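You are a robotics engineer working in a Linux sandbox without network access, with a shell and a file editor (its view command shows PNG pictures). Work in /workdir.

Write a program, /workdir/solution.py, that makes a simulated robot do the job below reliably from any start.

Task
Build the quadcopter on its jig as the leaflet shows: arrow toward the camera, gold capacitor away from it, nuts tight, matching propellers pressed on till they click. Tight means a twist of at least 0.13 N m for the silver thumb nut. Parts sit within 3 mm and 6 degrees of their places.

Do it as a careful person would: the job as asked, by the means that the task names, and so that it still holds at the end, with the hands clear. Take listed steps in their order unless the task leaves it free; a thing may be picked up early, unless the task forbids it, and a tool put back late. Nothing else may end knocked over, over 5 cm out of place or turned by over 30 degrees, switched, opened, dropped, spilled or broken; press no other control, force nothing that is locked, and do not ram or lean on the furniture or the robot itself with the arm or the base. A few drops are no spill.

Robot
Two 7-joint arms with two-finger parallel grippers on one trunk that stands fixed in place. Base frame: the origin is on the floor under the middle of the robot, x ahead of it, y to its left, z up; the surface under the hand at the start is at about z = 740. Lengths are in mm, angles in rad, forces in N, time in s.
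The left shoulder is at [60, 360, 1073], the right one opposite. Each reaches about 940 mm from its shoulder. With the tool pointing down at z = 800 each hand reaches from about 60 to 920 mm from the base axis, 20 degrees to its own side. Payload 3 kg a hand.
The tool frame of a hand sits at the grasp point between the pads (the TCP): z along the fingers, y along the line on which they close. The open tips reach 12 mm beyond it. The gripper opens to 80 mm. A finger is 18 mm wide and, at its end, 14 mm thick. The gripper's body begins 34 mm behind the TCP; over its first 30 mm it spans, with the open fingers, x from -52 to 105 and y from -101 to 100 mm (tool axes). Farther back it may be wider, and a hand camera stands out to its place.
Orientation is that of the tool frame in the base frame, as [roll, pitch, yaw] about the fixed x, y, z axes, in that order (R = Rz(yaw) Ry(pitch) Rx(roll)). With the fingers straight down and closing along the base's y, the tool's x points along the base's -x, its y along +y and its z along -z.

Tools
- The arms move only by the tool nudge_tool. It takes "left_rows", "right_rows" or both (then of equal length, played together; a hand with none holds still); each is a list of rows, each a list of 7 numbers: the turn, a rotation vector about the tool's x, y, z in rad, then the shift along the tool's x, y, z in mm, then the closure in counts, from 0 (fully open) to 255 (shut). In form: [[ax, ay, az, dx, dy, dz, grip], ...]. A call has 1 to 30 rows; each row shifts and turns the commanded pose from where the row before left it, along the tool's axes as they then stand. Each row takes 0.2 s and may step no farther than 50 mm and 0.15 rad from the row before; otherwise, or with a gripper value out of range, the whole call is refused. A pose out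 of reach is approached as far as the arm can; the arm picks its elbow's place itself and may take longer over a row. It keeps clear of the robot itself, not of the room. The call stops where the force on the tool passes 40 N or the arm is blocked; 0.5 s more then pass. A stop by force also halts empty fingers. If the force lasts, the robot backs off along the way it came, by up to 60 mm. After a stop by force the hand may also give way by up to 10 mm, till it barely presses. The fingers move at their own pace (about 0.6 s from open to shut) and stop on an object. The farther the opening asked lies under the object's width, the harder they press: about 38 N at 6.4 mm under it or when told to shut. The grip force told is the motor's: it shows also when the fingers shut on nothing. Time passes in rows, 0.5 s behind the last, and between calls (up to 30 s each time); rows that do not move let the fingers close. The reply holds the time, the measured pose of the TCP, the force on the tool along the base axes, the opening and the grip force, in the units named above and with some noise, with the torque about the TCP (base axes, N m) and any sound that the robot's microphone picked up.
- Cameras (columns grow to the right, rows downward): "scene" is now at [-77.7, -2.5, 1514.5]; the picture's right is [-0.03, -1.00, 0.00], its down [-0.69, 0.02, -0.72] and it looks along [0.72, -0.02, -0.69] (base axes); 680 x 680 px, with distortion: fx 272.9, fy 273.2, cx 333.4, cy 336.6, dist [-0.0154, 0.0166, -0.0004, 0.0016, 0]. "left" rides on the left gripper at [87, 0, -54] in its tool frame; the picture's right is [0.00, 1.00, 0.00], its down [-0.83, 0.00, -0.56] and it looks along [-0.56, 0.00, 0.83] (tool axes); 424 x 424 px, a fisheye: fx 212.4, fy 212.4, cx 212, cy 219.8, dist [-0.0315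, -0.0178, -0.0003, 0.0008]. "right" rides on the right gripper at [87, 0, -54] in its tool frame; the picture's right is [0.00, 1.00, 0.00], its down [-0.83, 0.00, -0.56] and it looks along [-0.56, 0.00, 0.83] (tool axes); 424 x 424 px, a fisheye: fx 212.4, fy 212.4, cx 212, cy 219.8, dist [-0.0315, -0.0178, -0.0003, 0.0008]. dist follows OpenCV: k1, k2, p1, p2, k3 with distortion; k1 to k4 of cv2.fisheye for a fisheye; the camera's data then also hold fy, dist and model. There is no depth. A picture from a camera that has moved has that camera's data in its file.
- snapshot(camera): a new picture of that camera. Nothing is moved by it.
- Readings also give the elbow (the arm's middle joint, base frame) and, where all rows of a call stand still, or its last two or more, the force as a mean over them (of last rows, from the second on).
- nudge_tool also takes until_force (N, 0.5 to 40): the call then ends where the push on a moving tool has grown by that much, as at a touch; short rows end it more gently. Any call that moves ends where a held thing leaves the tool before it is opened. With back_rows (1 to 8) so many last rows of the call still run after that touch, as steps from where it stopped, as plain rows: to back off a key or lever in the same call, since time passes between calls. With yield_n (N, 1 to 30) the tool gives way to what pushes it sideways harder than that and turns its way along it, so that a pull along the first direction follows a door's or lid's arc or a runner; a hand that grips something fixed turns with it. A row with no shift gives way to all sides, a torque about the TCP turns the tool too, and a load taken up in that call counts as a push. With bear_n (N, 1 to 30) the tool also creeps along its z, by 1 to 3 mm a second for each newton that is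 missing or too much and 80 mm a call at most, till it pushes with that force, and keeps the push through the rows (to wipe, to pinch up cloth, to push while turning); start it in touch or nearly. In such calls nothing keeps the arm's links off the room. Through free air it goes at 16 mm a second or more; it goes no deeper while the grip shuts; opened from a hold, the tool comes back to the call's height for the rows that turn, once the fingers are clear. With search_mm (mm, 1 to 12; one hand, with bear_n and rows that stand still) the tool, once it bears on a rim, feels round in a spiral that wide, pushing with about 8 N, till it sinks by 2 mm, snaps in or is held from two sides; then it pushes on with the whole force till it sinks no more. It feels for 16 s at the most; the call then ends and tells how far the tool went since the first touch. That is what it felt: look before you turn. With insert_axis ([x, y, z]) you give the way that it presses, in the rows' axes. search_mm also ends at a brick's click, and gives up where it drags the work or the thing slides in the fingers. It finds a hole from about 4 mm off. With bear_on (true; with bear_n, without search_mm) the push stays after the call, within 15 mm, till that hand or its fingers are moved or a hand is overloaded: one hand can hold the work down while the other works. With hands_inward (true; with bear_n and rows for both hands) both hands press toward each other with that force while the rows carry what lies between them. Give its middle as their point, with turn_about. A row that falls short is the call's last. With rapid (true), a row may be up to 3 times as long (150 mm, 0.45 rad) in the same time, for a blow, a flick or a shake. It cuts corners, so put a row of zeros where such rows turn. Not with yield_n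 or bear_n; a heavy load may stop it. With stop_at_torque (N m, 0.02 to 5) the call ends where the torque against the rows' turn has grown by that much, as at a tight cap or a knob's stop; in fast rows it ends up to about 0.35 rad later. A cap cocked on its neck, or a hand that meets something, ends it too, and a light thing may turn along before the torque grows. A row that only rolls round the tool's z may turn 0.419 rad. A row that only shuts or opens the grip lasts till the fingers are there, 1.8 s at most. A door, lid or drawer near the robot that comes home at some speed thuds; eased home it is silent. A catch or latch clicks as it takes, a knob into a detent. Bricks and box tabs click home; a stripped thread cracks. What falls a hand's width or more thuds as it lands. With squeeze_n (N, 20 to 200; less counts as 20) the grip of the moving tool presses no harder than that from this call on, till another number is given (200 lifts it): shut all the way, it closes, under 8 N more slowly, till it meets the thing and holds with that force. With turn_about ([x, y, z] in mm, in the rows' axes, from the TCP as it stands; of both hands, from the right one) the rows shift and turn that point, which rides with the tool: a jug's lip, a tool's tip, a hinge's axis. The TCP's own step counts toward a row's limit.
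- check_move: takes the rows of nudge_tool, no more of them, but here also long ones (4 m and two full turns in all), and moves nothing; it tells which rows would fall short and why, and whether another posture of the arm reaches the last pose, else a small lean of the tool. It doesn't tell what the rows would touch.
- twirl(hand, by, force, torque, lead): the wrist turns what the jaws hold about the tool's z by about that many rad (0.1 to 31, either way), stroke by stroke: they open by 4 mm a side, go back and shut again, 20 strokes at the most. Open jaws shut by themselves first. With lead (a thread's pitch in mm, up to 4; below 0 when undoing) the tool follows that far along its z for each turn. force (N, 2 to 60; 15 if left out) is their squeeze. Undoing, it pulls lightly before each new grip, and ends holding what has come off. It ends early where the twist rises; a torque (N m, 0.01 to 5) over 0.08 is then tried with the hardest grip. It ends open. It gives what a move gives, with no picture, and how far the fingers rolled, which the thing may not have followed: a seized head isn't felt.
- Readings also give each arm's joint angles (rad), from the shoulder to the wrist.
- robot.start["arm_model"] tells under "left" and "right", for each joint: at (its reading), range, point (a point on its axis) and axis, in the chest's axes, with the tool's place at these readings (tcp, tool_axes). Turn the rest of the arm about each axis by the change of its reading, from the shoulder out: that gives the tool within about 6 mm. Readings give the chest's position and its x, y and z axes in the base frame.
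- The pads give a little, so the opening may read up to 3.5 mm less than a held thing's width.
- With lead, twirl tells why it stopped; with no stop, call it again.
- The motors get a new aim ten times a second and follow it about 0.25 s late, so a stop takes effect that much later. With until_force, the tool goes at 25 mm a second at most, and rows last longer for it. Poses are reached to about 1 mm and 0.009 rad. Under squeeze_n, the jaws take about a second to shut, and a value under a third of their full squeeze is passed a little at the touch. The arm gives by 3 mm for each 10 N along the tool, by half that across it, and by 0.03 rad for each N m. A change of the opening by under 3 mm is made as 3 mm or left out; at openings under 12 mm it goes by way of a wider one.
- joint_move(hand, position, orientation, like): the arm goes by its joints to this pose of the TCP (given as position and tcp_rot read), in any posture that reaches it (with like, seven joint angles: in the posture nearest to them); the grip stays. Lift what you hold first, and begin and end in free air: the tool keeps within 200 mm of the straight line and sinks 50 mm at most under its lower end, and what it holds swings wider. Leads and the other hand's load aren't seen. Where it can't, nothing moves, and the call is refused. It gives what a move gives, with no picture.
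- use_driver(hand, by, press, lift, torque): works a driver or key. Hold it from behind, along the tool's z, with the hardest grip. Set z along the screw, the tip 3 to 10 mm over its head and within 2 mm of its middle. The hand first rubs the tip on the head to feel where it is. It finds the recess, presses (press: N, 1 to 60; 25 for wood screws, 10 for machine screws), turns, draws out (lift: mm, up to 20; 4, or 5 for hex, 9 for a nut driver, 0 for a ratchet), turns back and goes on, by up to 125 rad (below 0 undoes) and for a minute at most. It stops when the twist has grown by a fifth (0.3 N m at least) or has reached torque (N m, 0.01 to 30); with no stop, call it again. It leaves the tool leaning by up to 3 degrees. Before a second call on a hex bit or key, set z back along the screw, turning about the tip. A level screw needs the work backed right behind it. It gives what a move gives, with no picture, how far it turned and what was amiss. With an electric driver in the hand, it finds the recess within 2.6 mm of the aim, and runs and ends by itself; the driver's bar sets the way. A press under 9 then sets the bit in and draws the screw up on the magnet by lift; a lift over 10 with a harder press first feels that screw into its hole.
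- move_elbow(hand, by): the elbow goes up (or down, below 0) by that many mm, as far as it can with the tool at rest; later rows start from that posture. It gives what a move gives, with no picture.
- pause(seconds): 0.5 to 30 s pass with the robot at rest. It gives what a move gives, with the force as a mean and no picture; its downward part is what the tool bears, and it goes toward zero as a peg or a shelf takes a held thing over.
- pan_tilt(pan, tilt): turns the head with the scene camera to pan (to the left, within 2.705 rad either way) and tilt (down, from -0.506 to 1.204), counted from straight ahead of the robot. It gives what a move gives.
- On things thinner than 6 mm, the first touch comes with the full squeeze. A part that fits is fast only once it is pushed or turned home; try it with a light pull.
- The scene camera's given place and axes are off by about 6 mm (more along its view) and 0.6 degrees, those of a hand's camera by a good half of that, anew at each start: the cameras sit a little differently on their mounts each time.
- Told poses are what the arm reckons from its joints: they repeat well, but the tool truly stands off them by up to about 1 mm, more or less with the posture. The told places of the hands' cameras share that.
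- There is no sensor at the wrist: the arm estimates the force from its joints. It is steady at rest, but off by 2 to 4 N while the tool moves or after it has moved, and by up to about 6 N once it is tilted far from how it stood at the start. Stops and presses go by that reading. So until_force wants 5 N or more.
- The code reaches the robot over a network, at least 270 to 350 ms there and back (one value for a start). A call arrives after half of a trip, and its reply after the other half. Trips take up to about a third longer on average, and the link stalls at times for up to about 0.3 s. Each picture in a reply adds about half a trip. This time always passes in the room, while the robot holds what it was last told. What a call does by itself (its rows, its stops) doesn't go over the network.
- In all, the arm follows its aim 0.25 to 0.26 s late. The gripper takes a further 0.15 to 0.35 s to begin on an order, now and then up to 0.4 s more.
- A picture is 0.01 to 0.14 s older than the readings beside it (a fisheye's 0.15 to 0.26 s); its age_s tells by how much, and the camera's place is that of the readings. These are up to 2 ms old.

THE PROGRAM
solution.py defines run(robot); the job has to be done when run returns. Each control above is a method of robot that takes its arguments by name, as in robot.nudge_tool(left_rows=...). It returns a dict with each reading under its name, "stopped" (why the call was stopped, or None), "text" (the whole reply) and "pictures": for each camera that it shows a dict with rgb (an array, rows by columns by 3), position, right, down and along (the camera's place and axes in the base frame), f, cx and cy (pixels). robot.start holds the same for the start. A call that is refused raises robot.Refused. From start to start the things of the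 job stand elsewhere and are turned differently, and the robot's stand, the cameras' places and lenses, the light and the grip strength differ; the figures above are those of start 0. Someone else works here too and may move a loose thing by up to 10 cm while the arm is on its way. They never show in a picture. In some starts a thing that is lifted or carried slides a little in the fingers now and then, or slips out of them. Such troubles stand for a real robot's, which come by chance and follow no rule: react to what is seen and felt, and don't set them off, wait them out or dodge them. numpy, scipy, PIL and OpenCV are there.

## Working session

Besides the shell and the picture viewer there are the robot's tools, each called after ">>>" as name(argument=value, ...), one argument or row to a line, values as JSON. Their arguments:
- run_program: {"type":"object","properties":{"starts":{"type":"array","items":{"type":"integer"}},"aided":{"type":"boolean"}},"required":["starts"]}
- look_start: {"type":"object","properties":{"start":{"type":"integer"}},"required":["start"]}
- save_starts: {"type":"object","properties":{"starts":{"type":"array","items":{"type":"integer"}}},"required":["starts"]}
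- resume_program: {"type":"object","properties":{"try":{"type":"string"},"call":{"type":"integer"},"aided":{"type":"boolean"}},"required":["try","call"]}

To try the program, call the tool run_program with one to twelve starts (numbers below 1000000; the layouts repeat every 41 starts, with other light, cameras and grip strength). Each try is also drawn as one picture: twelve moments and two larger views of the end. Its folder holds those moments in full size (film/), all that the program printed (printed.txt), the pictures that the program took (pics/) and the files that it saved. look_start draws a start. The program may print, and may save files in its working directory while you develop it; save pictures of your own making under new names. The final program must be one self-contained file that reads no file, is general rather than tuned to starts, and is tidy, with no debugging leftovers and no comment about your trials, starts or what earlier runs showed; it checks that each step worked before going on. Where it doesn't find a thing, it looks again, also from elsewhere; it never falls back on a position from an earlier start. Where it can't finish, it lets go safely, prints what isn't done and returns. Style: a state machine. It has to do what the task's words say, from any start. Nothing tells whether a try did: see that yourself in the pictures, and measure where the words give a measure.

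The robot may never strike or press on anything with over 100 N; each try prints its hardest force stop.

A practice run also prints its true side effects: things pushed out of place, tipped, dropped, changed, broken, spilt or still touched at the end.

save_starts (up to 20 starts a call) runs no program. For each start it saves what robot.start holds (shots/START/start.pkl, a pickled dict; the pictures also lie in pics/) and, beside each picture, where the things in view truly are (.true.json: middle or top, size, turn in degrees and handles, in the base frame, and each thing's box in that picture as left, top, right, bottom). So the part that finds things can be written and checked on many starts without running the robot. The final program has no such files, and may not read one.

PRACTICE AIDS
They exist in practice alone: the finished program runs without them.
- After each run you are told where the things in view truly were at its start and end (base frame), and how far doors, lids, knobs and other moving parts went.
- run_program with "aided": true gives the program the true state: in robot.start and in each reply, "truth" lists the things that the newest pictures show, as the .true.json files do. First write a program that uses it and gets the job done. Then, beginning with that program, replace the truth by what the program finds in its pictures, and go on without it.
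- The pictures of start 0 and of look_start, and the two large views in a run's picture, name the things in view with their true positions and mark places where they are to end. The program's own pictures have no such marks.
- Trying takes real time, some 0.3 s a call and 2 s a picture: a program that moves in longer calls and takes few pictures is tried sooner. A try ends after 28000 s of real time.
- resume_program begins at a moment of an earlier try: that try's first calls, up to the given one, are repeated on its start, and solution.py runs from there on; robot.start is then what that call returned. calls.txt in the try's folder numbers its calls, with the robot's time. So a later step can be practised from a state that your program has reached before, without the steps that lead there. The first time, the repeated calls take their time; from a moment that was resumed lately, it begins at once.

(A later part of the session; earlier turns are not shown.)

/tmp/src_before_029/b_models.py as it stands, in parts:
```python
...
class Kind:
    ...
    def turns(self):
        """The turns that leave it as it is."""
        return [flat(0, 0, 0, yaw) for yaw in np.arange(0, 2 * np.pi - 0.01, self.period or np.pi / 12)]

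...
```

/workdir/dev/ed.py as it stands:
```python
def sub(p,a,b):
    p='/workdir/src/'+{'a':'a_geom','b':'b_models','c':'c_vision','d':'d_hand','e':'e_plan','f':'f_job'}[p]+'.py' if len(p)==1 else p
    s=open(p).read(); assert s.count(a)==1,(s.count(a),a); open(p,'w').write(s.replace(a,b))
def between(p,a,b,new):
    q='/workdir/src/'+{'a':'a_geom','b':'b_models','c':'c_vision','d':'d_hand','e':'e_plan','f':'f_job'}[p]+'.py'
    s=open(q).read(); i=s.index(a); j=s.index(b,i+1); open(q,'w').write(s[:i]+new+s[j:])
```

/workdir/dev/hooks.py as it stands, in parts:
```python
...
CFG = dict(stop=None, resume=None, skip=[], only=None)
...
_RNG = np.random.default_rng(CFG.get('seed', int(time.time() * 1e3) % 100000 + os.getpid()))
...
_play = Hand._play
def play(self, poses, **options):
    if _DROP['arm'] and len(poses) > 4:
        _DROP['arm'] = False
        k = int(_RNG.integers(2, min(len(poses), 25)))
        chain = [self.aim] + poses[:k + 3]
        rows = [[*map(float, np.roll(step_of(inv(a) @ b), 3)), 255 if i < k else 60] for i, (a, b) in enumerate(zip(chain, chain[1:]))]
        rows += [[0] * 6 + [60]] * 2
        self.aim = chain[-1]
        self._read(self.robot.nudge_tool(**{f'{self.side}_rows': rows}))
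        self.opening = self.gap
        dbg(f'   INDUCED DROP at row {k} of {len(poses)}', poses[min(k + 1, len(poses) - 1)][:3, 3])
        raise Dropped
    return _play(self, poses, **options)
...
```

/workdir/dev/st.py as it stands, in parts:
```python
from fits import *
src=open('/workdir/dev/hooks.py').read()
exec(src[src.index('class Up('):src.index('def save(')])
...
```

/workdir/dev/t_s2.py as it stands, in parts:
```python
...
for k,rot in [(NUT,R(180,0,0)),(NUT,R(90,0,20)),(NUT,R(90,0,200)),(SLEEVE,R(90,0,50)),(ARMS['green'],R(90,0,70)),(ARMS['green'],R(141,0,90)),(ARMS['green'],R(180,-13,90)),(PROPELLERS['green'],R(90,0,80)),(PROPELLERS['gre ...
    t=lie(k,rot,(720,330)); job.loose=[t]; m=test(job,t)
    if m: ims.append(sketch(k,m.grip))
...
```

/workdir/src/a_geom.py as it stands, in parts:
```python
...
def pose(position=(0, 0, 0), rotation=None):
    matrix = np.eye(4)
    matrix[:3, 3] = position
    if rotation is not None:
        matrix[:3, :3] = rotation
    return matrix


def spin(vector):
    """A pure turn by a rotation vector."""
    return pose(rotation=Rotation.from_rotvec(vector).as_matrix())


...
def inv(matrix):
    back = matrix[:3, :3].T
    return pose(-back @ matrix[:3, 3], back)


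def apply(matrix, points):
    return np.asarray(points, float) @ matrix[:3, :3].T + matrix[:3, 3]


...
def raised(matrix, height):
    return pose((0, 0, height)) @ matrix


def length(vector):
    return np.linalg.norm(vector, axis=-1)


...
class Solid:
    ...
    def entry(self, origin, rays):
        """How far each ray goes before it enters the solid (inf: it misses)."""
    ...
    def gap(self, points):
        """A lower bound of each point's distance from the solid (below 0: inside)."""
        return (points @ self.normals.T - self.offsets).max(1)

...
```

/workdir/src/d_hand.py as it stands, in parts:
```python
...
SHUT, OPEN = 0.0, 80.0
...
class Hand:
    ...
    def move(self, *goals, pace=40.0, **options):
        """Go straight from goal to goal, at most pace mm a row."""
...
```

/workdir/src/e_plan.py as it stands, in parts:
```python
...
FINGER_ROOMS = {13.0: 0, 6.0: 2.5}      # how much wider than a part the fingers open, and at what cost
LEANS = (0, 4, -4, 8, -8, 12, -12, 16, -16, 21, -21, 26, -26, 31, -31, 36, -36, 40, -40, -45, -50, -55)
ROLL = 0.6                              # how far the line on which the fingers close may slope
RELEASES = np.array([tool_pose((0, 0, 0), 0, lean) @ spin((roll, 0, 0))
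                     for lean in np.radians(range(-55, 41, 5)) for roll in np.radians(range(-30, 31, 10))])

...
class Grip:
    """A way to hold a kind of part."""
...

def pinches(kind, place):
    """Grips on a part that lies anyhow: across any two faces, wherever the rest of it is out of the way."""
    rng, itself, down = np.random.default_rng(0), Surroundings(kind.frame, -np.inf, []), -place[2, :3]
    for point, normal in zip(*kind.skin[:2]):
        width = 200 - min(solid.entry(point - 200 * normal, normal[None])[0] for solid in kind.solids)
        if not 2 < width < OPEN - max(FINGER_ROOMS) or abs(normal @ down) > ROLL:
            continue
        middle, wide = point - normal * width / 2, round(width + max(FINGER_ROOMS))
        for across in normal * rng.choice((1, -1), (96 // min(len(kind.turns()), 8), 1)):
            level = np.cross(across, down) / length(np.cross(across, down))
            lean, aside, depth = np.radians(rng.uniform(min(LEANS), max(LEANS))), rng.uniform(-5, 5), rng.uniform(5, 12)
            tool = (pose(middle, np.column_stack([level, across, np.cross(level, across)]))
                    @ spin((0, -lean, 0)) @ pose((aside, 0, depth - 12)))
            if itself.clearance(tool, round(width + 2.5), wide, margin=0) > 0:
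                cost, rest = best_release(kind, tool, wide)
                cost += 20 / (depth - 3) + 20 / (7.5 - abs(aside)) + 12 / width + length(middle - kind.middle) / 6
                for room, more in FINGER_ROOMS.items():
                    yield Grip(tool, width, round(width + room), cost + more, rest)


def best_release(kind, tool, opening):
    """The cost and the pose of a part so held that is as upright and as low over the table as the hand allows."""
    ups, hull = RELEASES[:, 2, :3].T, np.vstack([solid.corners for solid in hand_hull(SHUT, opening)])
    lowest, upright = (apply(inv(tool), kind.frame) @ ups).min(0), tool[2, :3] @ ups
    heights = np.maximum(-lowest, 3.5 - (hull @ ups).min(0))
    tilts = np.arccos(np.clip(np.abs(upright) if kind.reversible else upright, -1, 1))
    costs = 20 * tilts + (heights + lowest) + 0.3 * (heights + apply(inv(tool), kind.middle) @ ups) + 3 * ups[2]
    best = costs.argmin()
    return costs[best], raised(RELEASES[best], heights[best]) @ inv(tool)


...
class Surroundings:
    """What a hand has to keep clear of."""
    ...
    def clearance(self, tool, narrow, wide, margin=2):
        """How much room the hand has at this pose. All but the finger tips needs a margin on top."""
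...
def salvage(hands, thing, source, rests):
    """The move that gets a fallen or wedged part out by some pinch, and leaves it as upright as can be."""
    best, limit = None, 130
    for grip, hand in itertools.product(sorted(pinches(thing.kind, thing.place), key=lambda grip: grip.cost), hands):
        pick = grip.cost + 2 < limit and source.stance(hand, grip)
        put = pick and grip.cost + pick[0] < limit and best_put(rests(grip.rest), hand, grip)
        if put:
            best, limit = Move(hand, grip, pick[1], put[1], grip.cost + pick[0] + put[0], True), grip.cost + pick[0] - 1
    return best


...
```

View /tmp/m.png

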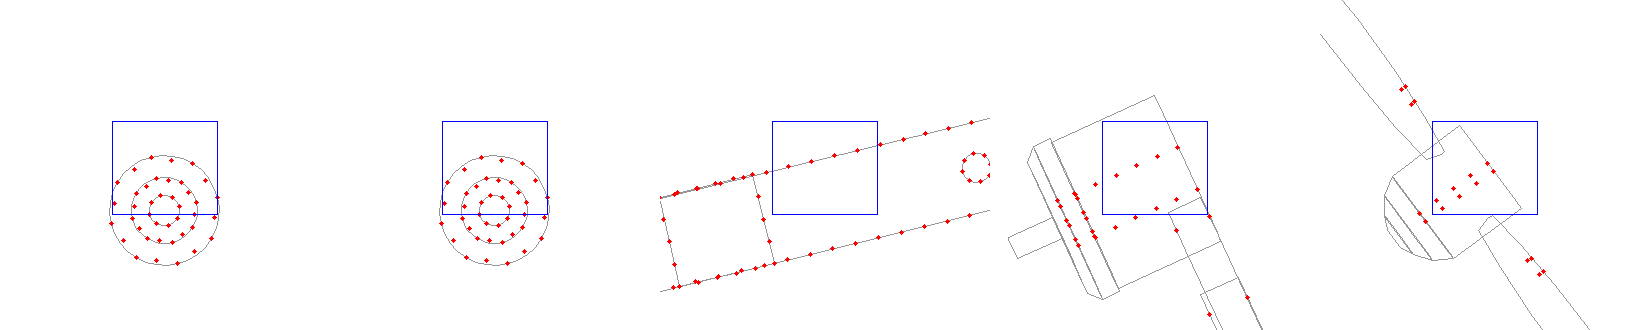

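```bash
cd /workdir/dev && sed -i 's/(720,330))/(590,-50*(k in ARMS.values())*-1))/' t_s2.py && OMP_NUM_THREADS=1 timeout 570 python3 t_s2.py
```

```text
 thumb nut at [590.  -0. 748.] tilt 180 n2160 0.6+0.6s left w18.2+13 at [-2.  0.  4.] cost 52/60 pick lean -47 roll 0 mis 0 put lean 30 roll 0 [583.   0. 759.] tilt 103 fall 4
 thumb nut at [593.  -7. 749.] tilt 90 n1392 0.5+0.5s right w18.2+13 at [ 0.  1. 12.] cost 24/33 pick lean 10 roll -2 mis 0 put lean -50 roll -0 [588. -18. 758.] tilt 30 fall 1
 thumb nut at [587.   7. 749.] tilt 90 n1392 0.4+0.5s left w18.2+13 at [ 0.  1. 12.] cost 24/33 pick lean 10 roll -2 mis 0 put lean -50 roll -0 [587.  -0. 758.] tilt 30 fall 1
 red sleeve at [602. -10. 746.] tilt 90 n2280 0.5+0.6s left w30.1+13 at [ 3.  1. 15.] cost 39/49 pick lean 7 roll -0 mis 0 put lean 15 roll -0 [586. -20. 755.] tilt 90 fall 1
 green motor arm at [588.  -1. 754.] tilt 90 n10888 4.6+4.7s left w26.7+13 at [-0.  0. 18.] cost 33/43 pick lean 3 roll -6 mis 0 put lean -55 roll -6 [583.  28. 768.] tilt 32 fall 0
 green motor arm at [600.   1. 754.] tilt 141 n876 1.8+1.9s 
 green motor arm at [590.   6. 745.] tilt 167 n7250 3.4+4.7s left w26.7+13 at [-3.  1. 11.] cost 53/67 pick lean -54 roll -6 mis 0 put lean 40 roll 23 [554. -24. 816.] tilt 71 fall 0
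 green propeller at [600.  -2. 749.] tilt 90 n864 0.6+0.9s right w19.2+13 at [-3. -0. 10.] cost 35/47 pick lean 14 roll -0 mis 0 put lean -10 roll -29 [586.   1. 773.] tilt 61 fall 0
 green propeller at [590.   2. 751.] tilt 168 n476 0.5+2.2s left w17.1+13 at [-2.  0.  3.] cost 53/64 pick lean -41 roll -1 mis 0 put lean 40 roll 23 [580.   4. 798.] tilt 83 fall 0
 green propeller at [594.  -1. 750.] tilt 153 n616 0.6+1.3s left w17.1+13 at [-2. -2.  0.] cost 62/74 pick lean -6 roll -21 mis 0 put lean 40 roll -15 [577.   5. 778.] tilt 113 fall 0
 speed controller at [594.   2. 745.] tilt 180 n2002 2.3+2.3s 
 flight controller at [590.  -0. 745.] tilt 180 n2498 2.3+2.5s 
 top plate at [590.  -2. 751.] tilt 162 n684 0.3+0.2s right w24.0+13 at [ 0. -1.  3.] cost 50/58 pick lean 30 roll -2 mis 0 put lean -55 roll -6 [589. -11. 782.] tilt 77 fall 0
```

View /tmp/m.png

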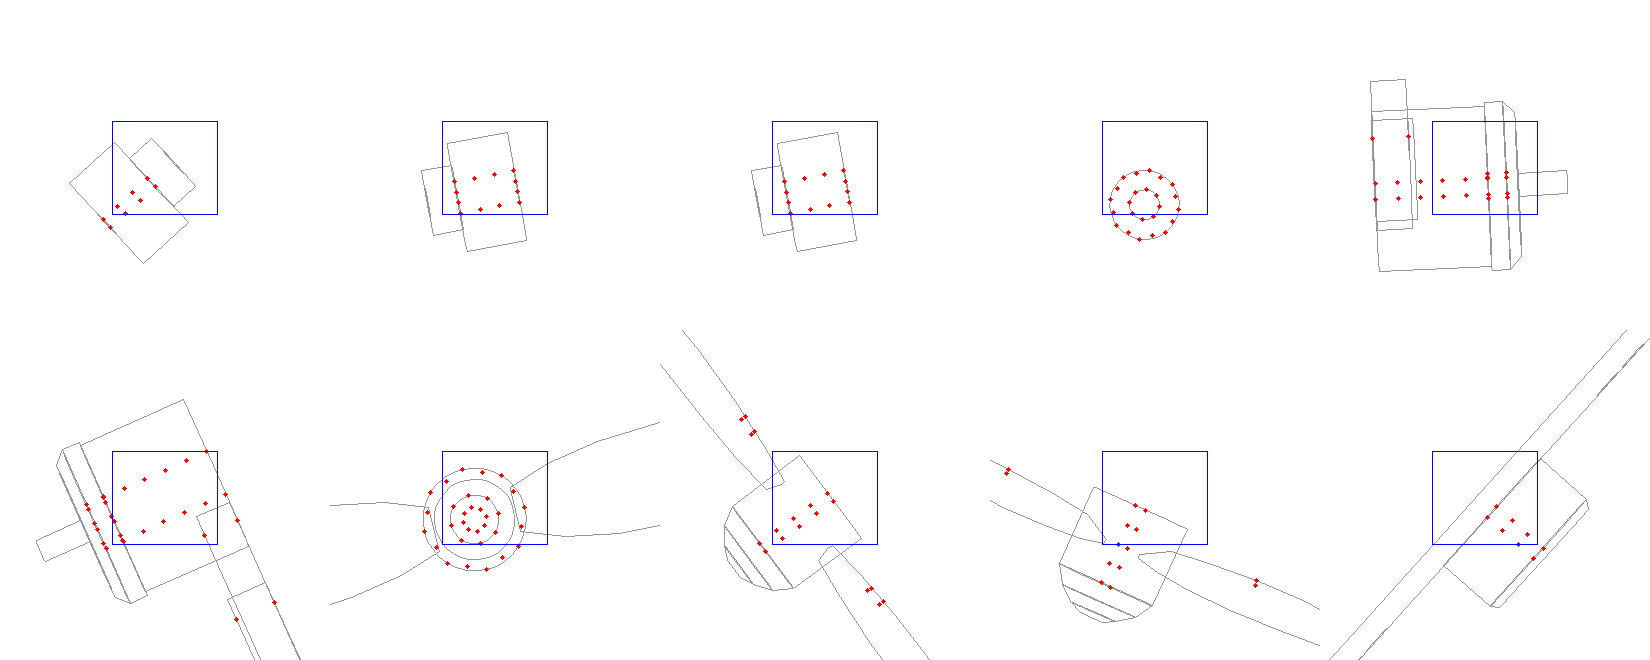

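```bash
cd /workdir/dev && python3 - <<'P'
from ed import *
between('e','def pinches(kind, place):','def best_release','''def pinches(kind, place):
    """Grips on a part that lies anyhow: across any two faces, wherever the rest of it is out of the way."""
    rng, (points, normals, _), down = np.random.default_rng(0), kind.skin, -place[2, :3]
    itself = Surroundings(np.vstack([kind.frame, points]), -np.inf, [])
    for point, normal in zip(points, normals):
        width = 200 - min(solid.entry(point - 200 * normal, normal[None])[0] for solid in kind.solids)
        if not 2 < width < OPEN - max(FINGER_ROOMS) or abs(normal @ down) > ROLL:
            continue
        middle, wide = point - normal * width / 2, round(width + max(FINGER_ROOMS))
        for across in normal * rng.choice((1, -1), (96 // min(len(kind.turns()), 6), 1)):
            level = np.cross(across, down) / length(np.cross(across, down))
            lean, aside, depth = rng.uniform((min(LEANS), -6.5, 3.5), (max(LEANS), 6.5, 12))
            tool = (pose(middle, np.column_stack([level, across, np.cross(level, across)]))
                    @ spin((0, -np.radians(lean), 0)) @ pose((aside, 0, depth - 12)))
            area = itself.clearance(tool, round(width + 2.5), wide, margin=0) > 0 and contact(kind, tool, width)
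            if area > 8:
                cost, rest = best_release(kind, tool, wide)
                cost += 200 / area + 12 / width + length(middle - kind.middle) / 6
                for room, more in FINGER_ROOMS.items():
                    yield Grip(tool, width, round(width + room), cost + more, rest)


def contact(kind, tool, width):
    """Over how many square mm the pads bear on the part, leaving out their rims."""
    spots = apply(tool, np.mgrid[-7:8, -1:2:2, -3:10].reshape(3, -1).T * (1, width / 2 - 0.3, 1))
    inside = np.min([solid.gap(spots) for solid in kind.solids], axis=0) < 0
    return inside.reshape(15, 2, 13).all(1).sum()


''')
sub('e','range(-55, 41, 5)','range(-55, 56, 5)')
P
OMP_NUM_THREADS=1 timeout 570 python3 t_s2.py
```

```text
 thumb nut at [590.  -0. 748.] tilt 180 n2864 1.0+1.1s left w18.2+13 at [1. 1. 4.] cost 51/58 pick lean -42 roll 0 mis 0 put lean 30 roll -0 [583.   0. 759.] tilt 108 fall 3
 thumb nut at [593.  -7. 749.] tilt 90 n1844 0.7+0.8s right w18.2+13 at [-0.  0. 14.] cost 17/27 pick lean 12 roll -2 mis 0 put lean -50 roll 0 [589. -19. 759.] tilt 28 fall 0
 thumb nut at [587.   7. 749.] tilt 90 n1844 0.8+0.8s left w18.2+13 at [ 1.  1. 12.] cost 19/27 pick lean 6 roll -2 mis 0 put lean -50 roll 0 [587.  -0. 758.] tilt 34 fall 0
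 red sleeve at [602. -10. 746.] tilt 90 n3032 0.8+0.9s left w11.5+13 at [-1.  2. 10.] cost 21/30 pick lean 1 roll 2 mis 0 put lean -55 roll 0 [586. -20. 765.] tilt 146 fall 0
 green motor arm at [588.  -1. 754.] tilt 90 n10758 6.1+6.2s left w26.7+13 at [-0.  1. 19.] cost 27/37 pick lean 3 roll -6 mis 0 put lean -55 roll -6 [583.  27. 769.] tilt 32 fall -0
 green motor arm at [600.   1. 754.] tilt 141 n638 1.9+2.6s left w26.7+13 at [ 5. -6.  0.] cost 74/86 pick lean -3 roll -24 mis 0 put lean -40 roll 0 [577.  58. 759.] tilt 111 fall 0
 green motor arm at [590.   6. 745.] tilt 167 n6896 4.5+13.5s left w15.0+13 at [-46.  -0.   1.] cost 47/58 pick lean -43 roll -0 mis 0 put lean 55 roll 11 [573.   9. 805.] tilt 68 fall 0
 green propeller at [600.  -2. 749.] tilt 90 n636 0.7+0.9s right w18.9+13 at [3. 1. 9.] cost 31/43 pick lean 25 roll -0 mis 0 put lean 0 roll -30 [590. -15. 772.] tilt 60 fall 0
 green propeller at [590.   2. 751.] tilt 168 n462 0.6+1.0s left w17.1+13 at [ 0. -0.  8.] cost 46/57 pick lean -38 roll -1 mis 0 put lean 55 roll 11 [584.   3. 802.] tilt 74 fall 0
 green propeller at [594.  -1. 750.] tilt 153 n584 0.6+0.8s left w17.1+6 at [-2. -2.  1.] cost 57/69 pick lean -10 roll -21 mis 0 put lean 40 roll -15 [577.   4. 779.] tilt 109 fall 0
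 speed controller at [594.   2. 745.] tilt 180 n1774 2.6+2.7s left w41.8+13 at [12. -0.  1.] cost 72/82 pick lean -17 roll 0 mis 0 put lean 35 roll 0 [578.  -0. 762.] tilt 128 fall 0
 flight controller at [590.  -0. 745.] tilt 180 n2474 2.8+3.0s 
 top plate at [590.  -2. 751.] tilt 162 n0 0.3+0.2s 
```

View /tmp/m.png

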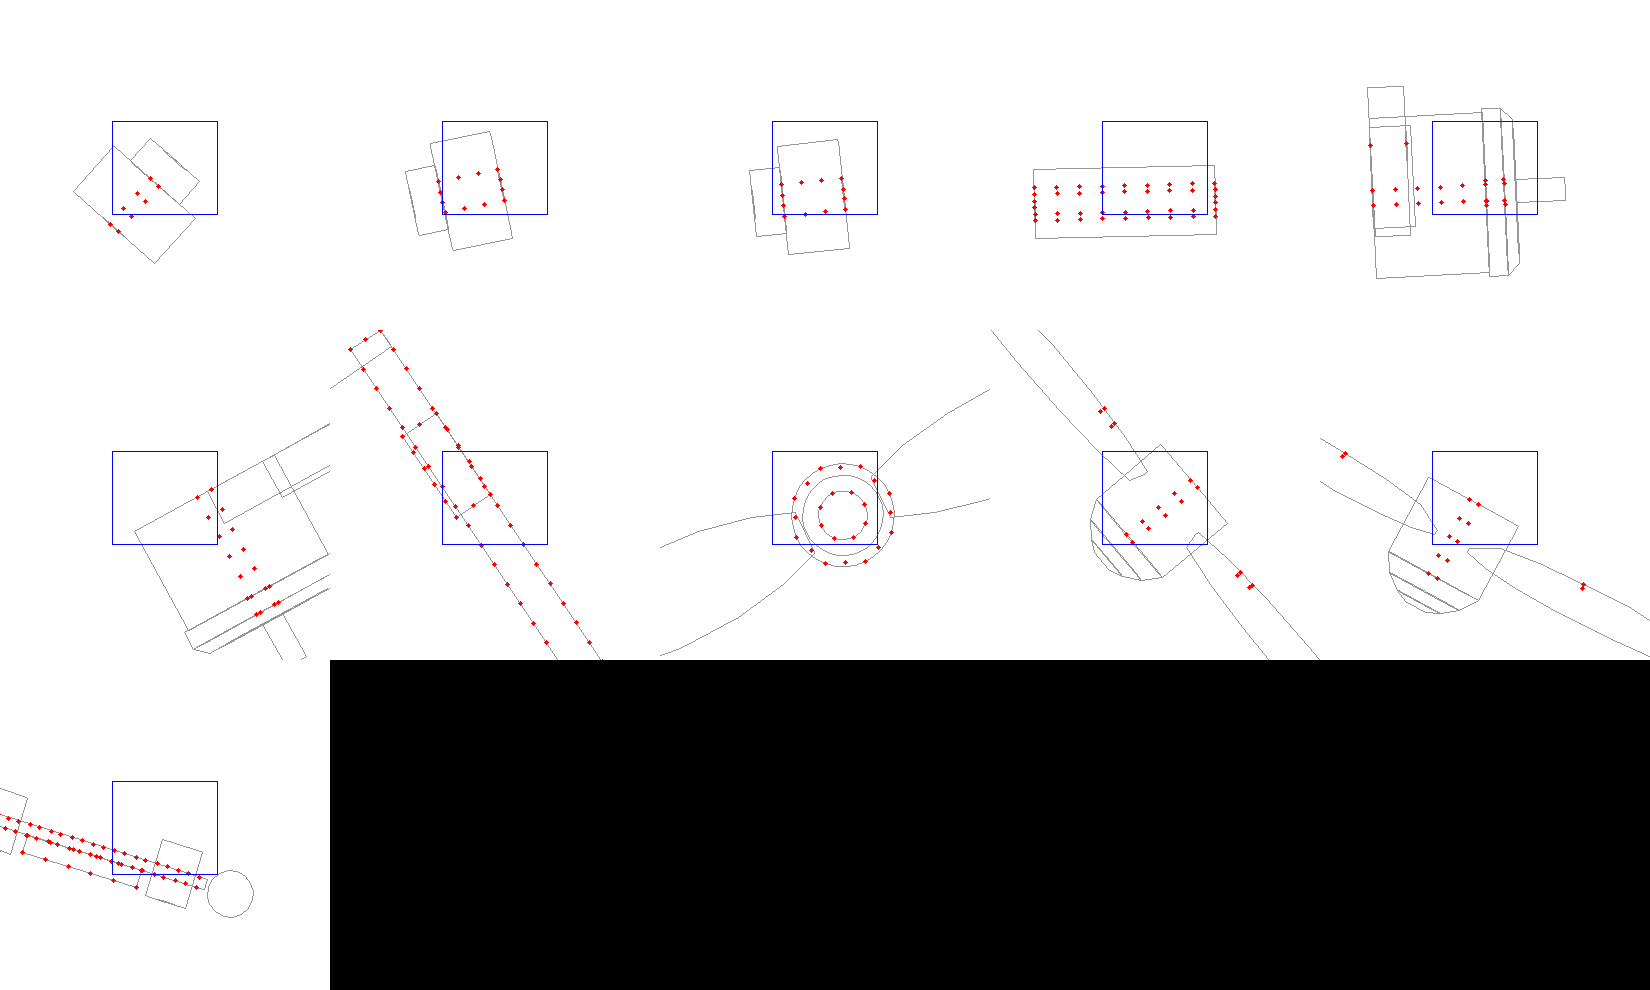

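```bash
cd /workdir/dev && python3 - <<'P'
from ed import *
between('e','    costs = 20 * tilts +','    best = costs.argmin()','''    costs = (20 * tilts + 20 * (tilts > 0.3) + heights + lowest + 3 * ups[2]
             + 0.3 * (heights + apply(inv(tool), kind.middle) @ ups))
''')
sub('e','best, limit = None, 130','best, limit = None, 150')
sub('/workdir/dev/hooks.py','''        k = int(_RNG.integers(2, min(len(poses), 25)))
''','''        k = int(_RNG.integers(2, min(len(poses), 25)))
        if CFG.get('spin'):
            k = max(k // 2, 2); _play(self, poses[:k]); a = _RNG.uniform(0, 6.28)
            self.move(raised(self.aim, 45)); g = self.aim @ spin(np.array([np.cos(a), np.sin(a), 0]) * _RNG.uniform(*CFG['spin']))
            self.move(g); poses = [self.aim] * 8; k = 1
''')
P
OMP_NUM_THREADS=1 timeout 570 python3 t_s2.py; grep -E "^\[[0-9]+\] choose_part" ../runs/028_start87/log.txt | awk '{k=$3$4$5$6; if(k!=p) print; p=k}' | cut -c1-50 | tr '\n' ';'
```

```text
 thumb nut at [590.  -0. 748.] tilt 180 n2864 0.9+1.1s left w18.2+13 at [1. 1. 4.] cost 71/78 pick lean -42 roll 0 mis 0 put lean 30 roll -0 [583.   0. 759.] tilt 108 fall 3
 thumb nut at [593.  -7. 749.] tilt 90 n1844 0.7+1.8s right w18.2+13 at [-1.  4.  7.] cost 27/40 pick lean 20 roll -2 mis 0 put lean -55 roll 0 [584. -14. 761.] tilt 15 fall 9
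 thumb nut at [587.   7. 749.] tilt 90 n1844 0.8+1.9s left w18.2+13 at [-1.  4.  7.] cost 27/40 pick lean 20 roll -2 mis 0 put lean -55 roll 0 [584.  14. 761.] tilt 15 fall 9
 red sleeve at [602. -10. 746.] tilt 90 n3032 0.8+0.9s left w11.5+6 at [-2.  6.  4.] cost 28/38 pick lean -44 roll -2 mis 0 put lean 40 roll 0 [581. -20. 772.] tilt 174 fall 0
 green motor arm at [588.  -1. 754.] tilt 90 n10758 6.2+6.3s left w26.7+13 at [-0.  1. 19.] cost 47/57 pick lean 3 roll -6 mis 0 put lean -55 roll -6 [583.  27. 769.] tilt 32 fall -0
 green motor arm at [600.   1. 754.] tilt 141 n638 2.0+2.7s left w26.7+13 at [ 5. -6.  0.] cost 94/106 pick lean -3 roll -24 mis 0 put lean -40 roll 0 [577.  58. 759.] tilt 111 fall 0
 green motor arm at [590.   6. 745.] tilt 167 n6896 4.2+13.2s left w15.0+13 at [-46.  -0.   1.] cost 67/78 pick lean -43 roll -0 mis 0 put lean 55 roll 11 [573.   9. 805.] tilt 68 fall 0
 green propeller at [600.  -2. 749.] tilt 90 n636 0.7+0.9s right w18.9+13 at [3. 1. 9.] cost 51/63 pick lean 25 roll -0 mis 0 put lean 0 roll -30 [590. -15. 772.] tilt 60 fall 0
 green propeller at [590.   2. 751.] tilt 168 n462 0.7+1.0s left w17.1+13 at [ 0. -0.  8.] cost 66/77 pick lean -38 roll -1 mis 0 put lean 55 roll 11 [584.   3. 802.] tilt 74 fall 0
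 green propeller at [594.  -1. 750.] tilt 153 n584 0.6+0.8s left w17.1+6 at [-2. -2.  1.] cost 77/89 pick lean -10 roll -21 mis 0 put lean 40 roll -15 [577.   4. 779.] tilt 109 fall 0
 speed controller at [594.   2. 745.] tilt 180 n1774 2.5+2.7s left w41.8+13 at [12. -0.  1.] cost 92/102 pick lean -17 roll 0 mis 0 put lean 35 roll 0 [578.  -0. 762.] tilt 128 fall 0
 flight controller at [590.  -0. 745.] tilt 180 n2474 2.8+3.0s 
 top plate at [590.  -2. 751.] tilt 162 n0 0.3+0.2s 
[72] choose_part far left motor arm (144s cpu 28);[89] choose_part far right motor arm (168s cpu 29);[127] choose_part near right motor arm (210s cpu 3;[147] choose_part near left motor arm (233s cpu 35;[168] choose_part speed controller (263s cpu 36);[190] choose_part speed controller (287s cpu 37);[190] choose_part flight controller (287s cpu 37);[208] choose_part flight controller (307s cpu 38);[208] choose_part far left sleeve (307s cpu 38);[231] choose_part far left sleeve (333s cpu 40);[231] choose_part far right sleeve (333s cpu 40);[265] choose_part far right sleeve (388s cpu 41);[265] choose_part near right sleeve (388s cpu 41);[291] choose_part near right sleeve (414s cpu 42);[291] choose_part near left sleeve (414s cpu 42);[314] choose_part near left sleeve (444s cpu 43);[314] choose_part top plate (444s cpu 43);[332] choose_part top plate (470s cpu 44);[332] choose_part far left nut (470s cpu 44);[349] choose_part far left nut (493s cpu 45);[379] choose_part far left nut (812s cpu 46);[379] choose_part far right nut (812s cpu 46);[404] choose_part far right nut (834s cpu 47);[428] choose_part far right nut (1067s cpu 48);[428] choose_part near right nut (1067s cpu 48);[450] choose_part near right nut (1087s cpu 49);[475] choose_part near right nut (1325s cpu 50);[475] choose_part near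 left nut (1325s cpu 50);[497] choose_part near left nut (1352s cpu 51);[528] choose_part near left nut (1622s cpu 52);[537] choose_part near left nut (1629s cpu 53);[553] choose_part near left nut (1670s cpu 53);[594] choose_part near left nut (1712s cpu 55);[612] choose_part near left nut (1806s cpu 56);[657] choose_part far right propeller (1848s cpu 5;[676] choose_part far right propeller (1872s cpu 6;[715] choose_part far right propeller (1930s cpu 6;[715] choose_part near right propeller (1930s cpu ;[754] choose_part near right propeller (1999s cpu ;[754] choose_part near left propeller (1999s cpu 6;[789] choose_part near left propeller (2052s cpu 6;[789] choose_part far left propeller (2052s cpu 66;[823] choose_part far left propeller (2114s cpu 67;
```

```bash
cd /workdir && ls && wc -l src/*.py && cat dev/mk.sh && ls runs | tail -15
```

```text
dev
pics
runs
shots
solution.py
src
start0
  166 src/a_geom.py
  303 src/b_models.py
  423 src/c_vision.py
  153 src/d_hand.py
  205 src/e_plan.py
  553 src/f_job.py
 1803 total
#!/bin/bash
# usage: mk.sh 'python code that updates CFG'
cd /workdir
cat src/*.py > solution.py
if [ "$1" != "final" ]; then python3 - "$1" <<'P'
import sys
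open('/workdir/solution.py','a').write(open('/workdir/dev/hooks.py').read().replace('#CFG#',sys.argv[1]))
P
fi
python3 -m py_compile solution.py && rm -rf __pycache__
027_start72
027_start75
027_start79
027_start80
027_start82
028_start62
028_start79
028_start83
028_start84
028_start85
028_start86
028_start87
028_start88
029_start79
030_start85
```

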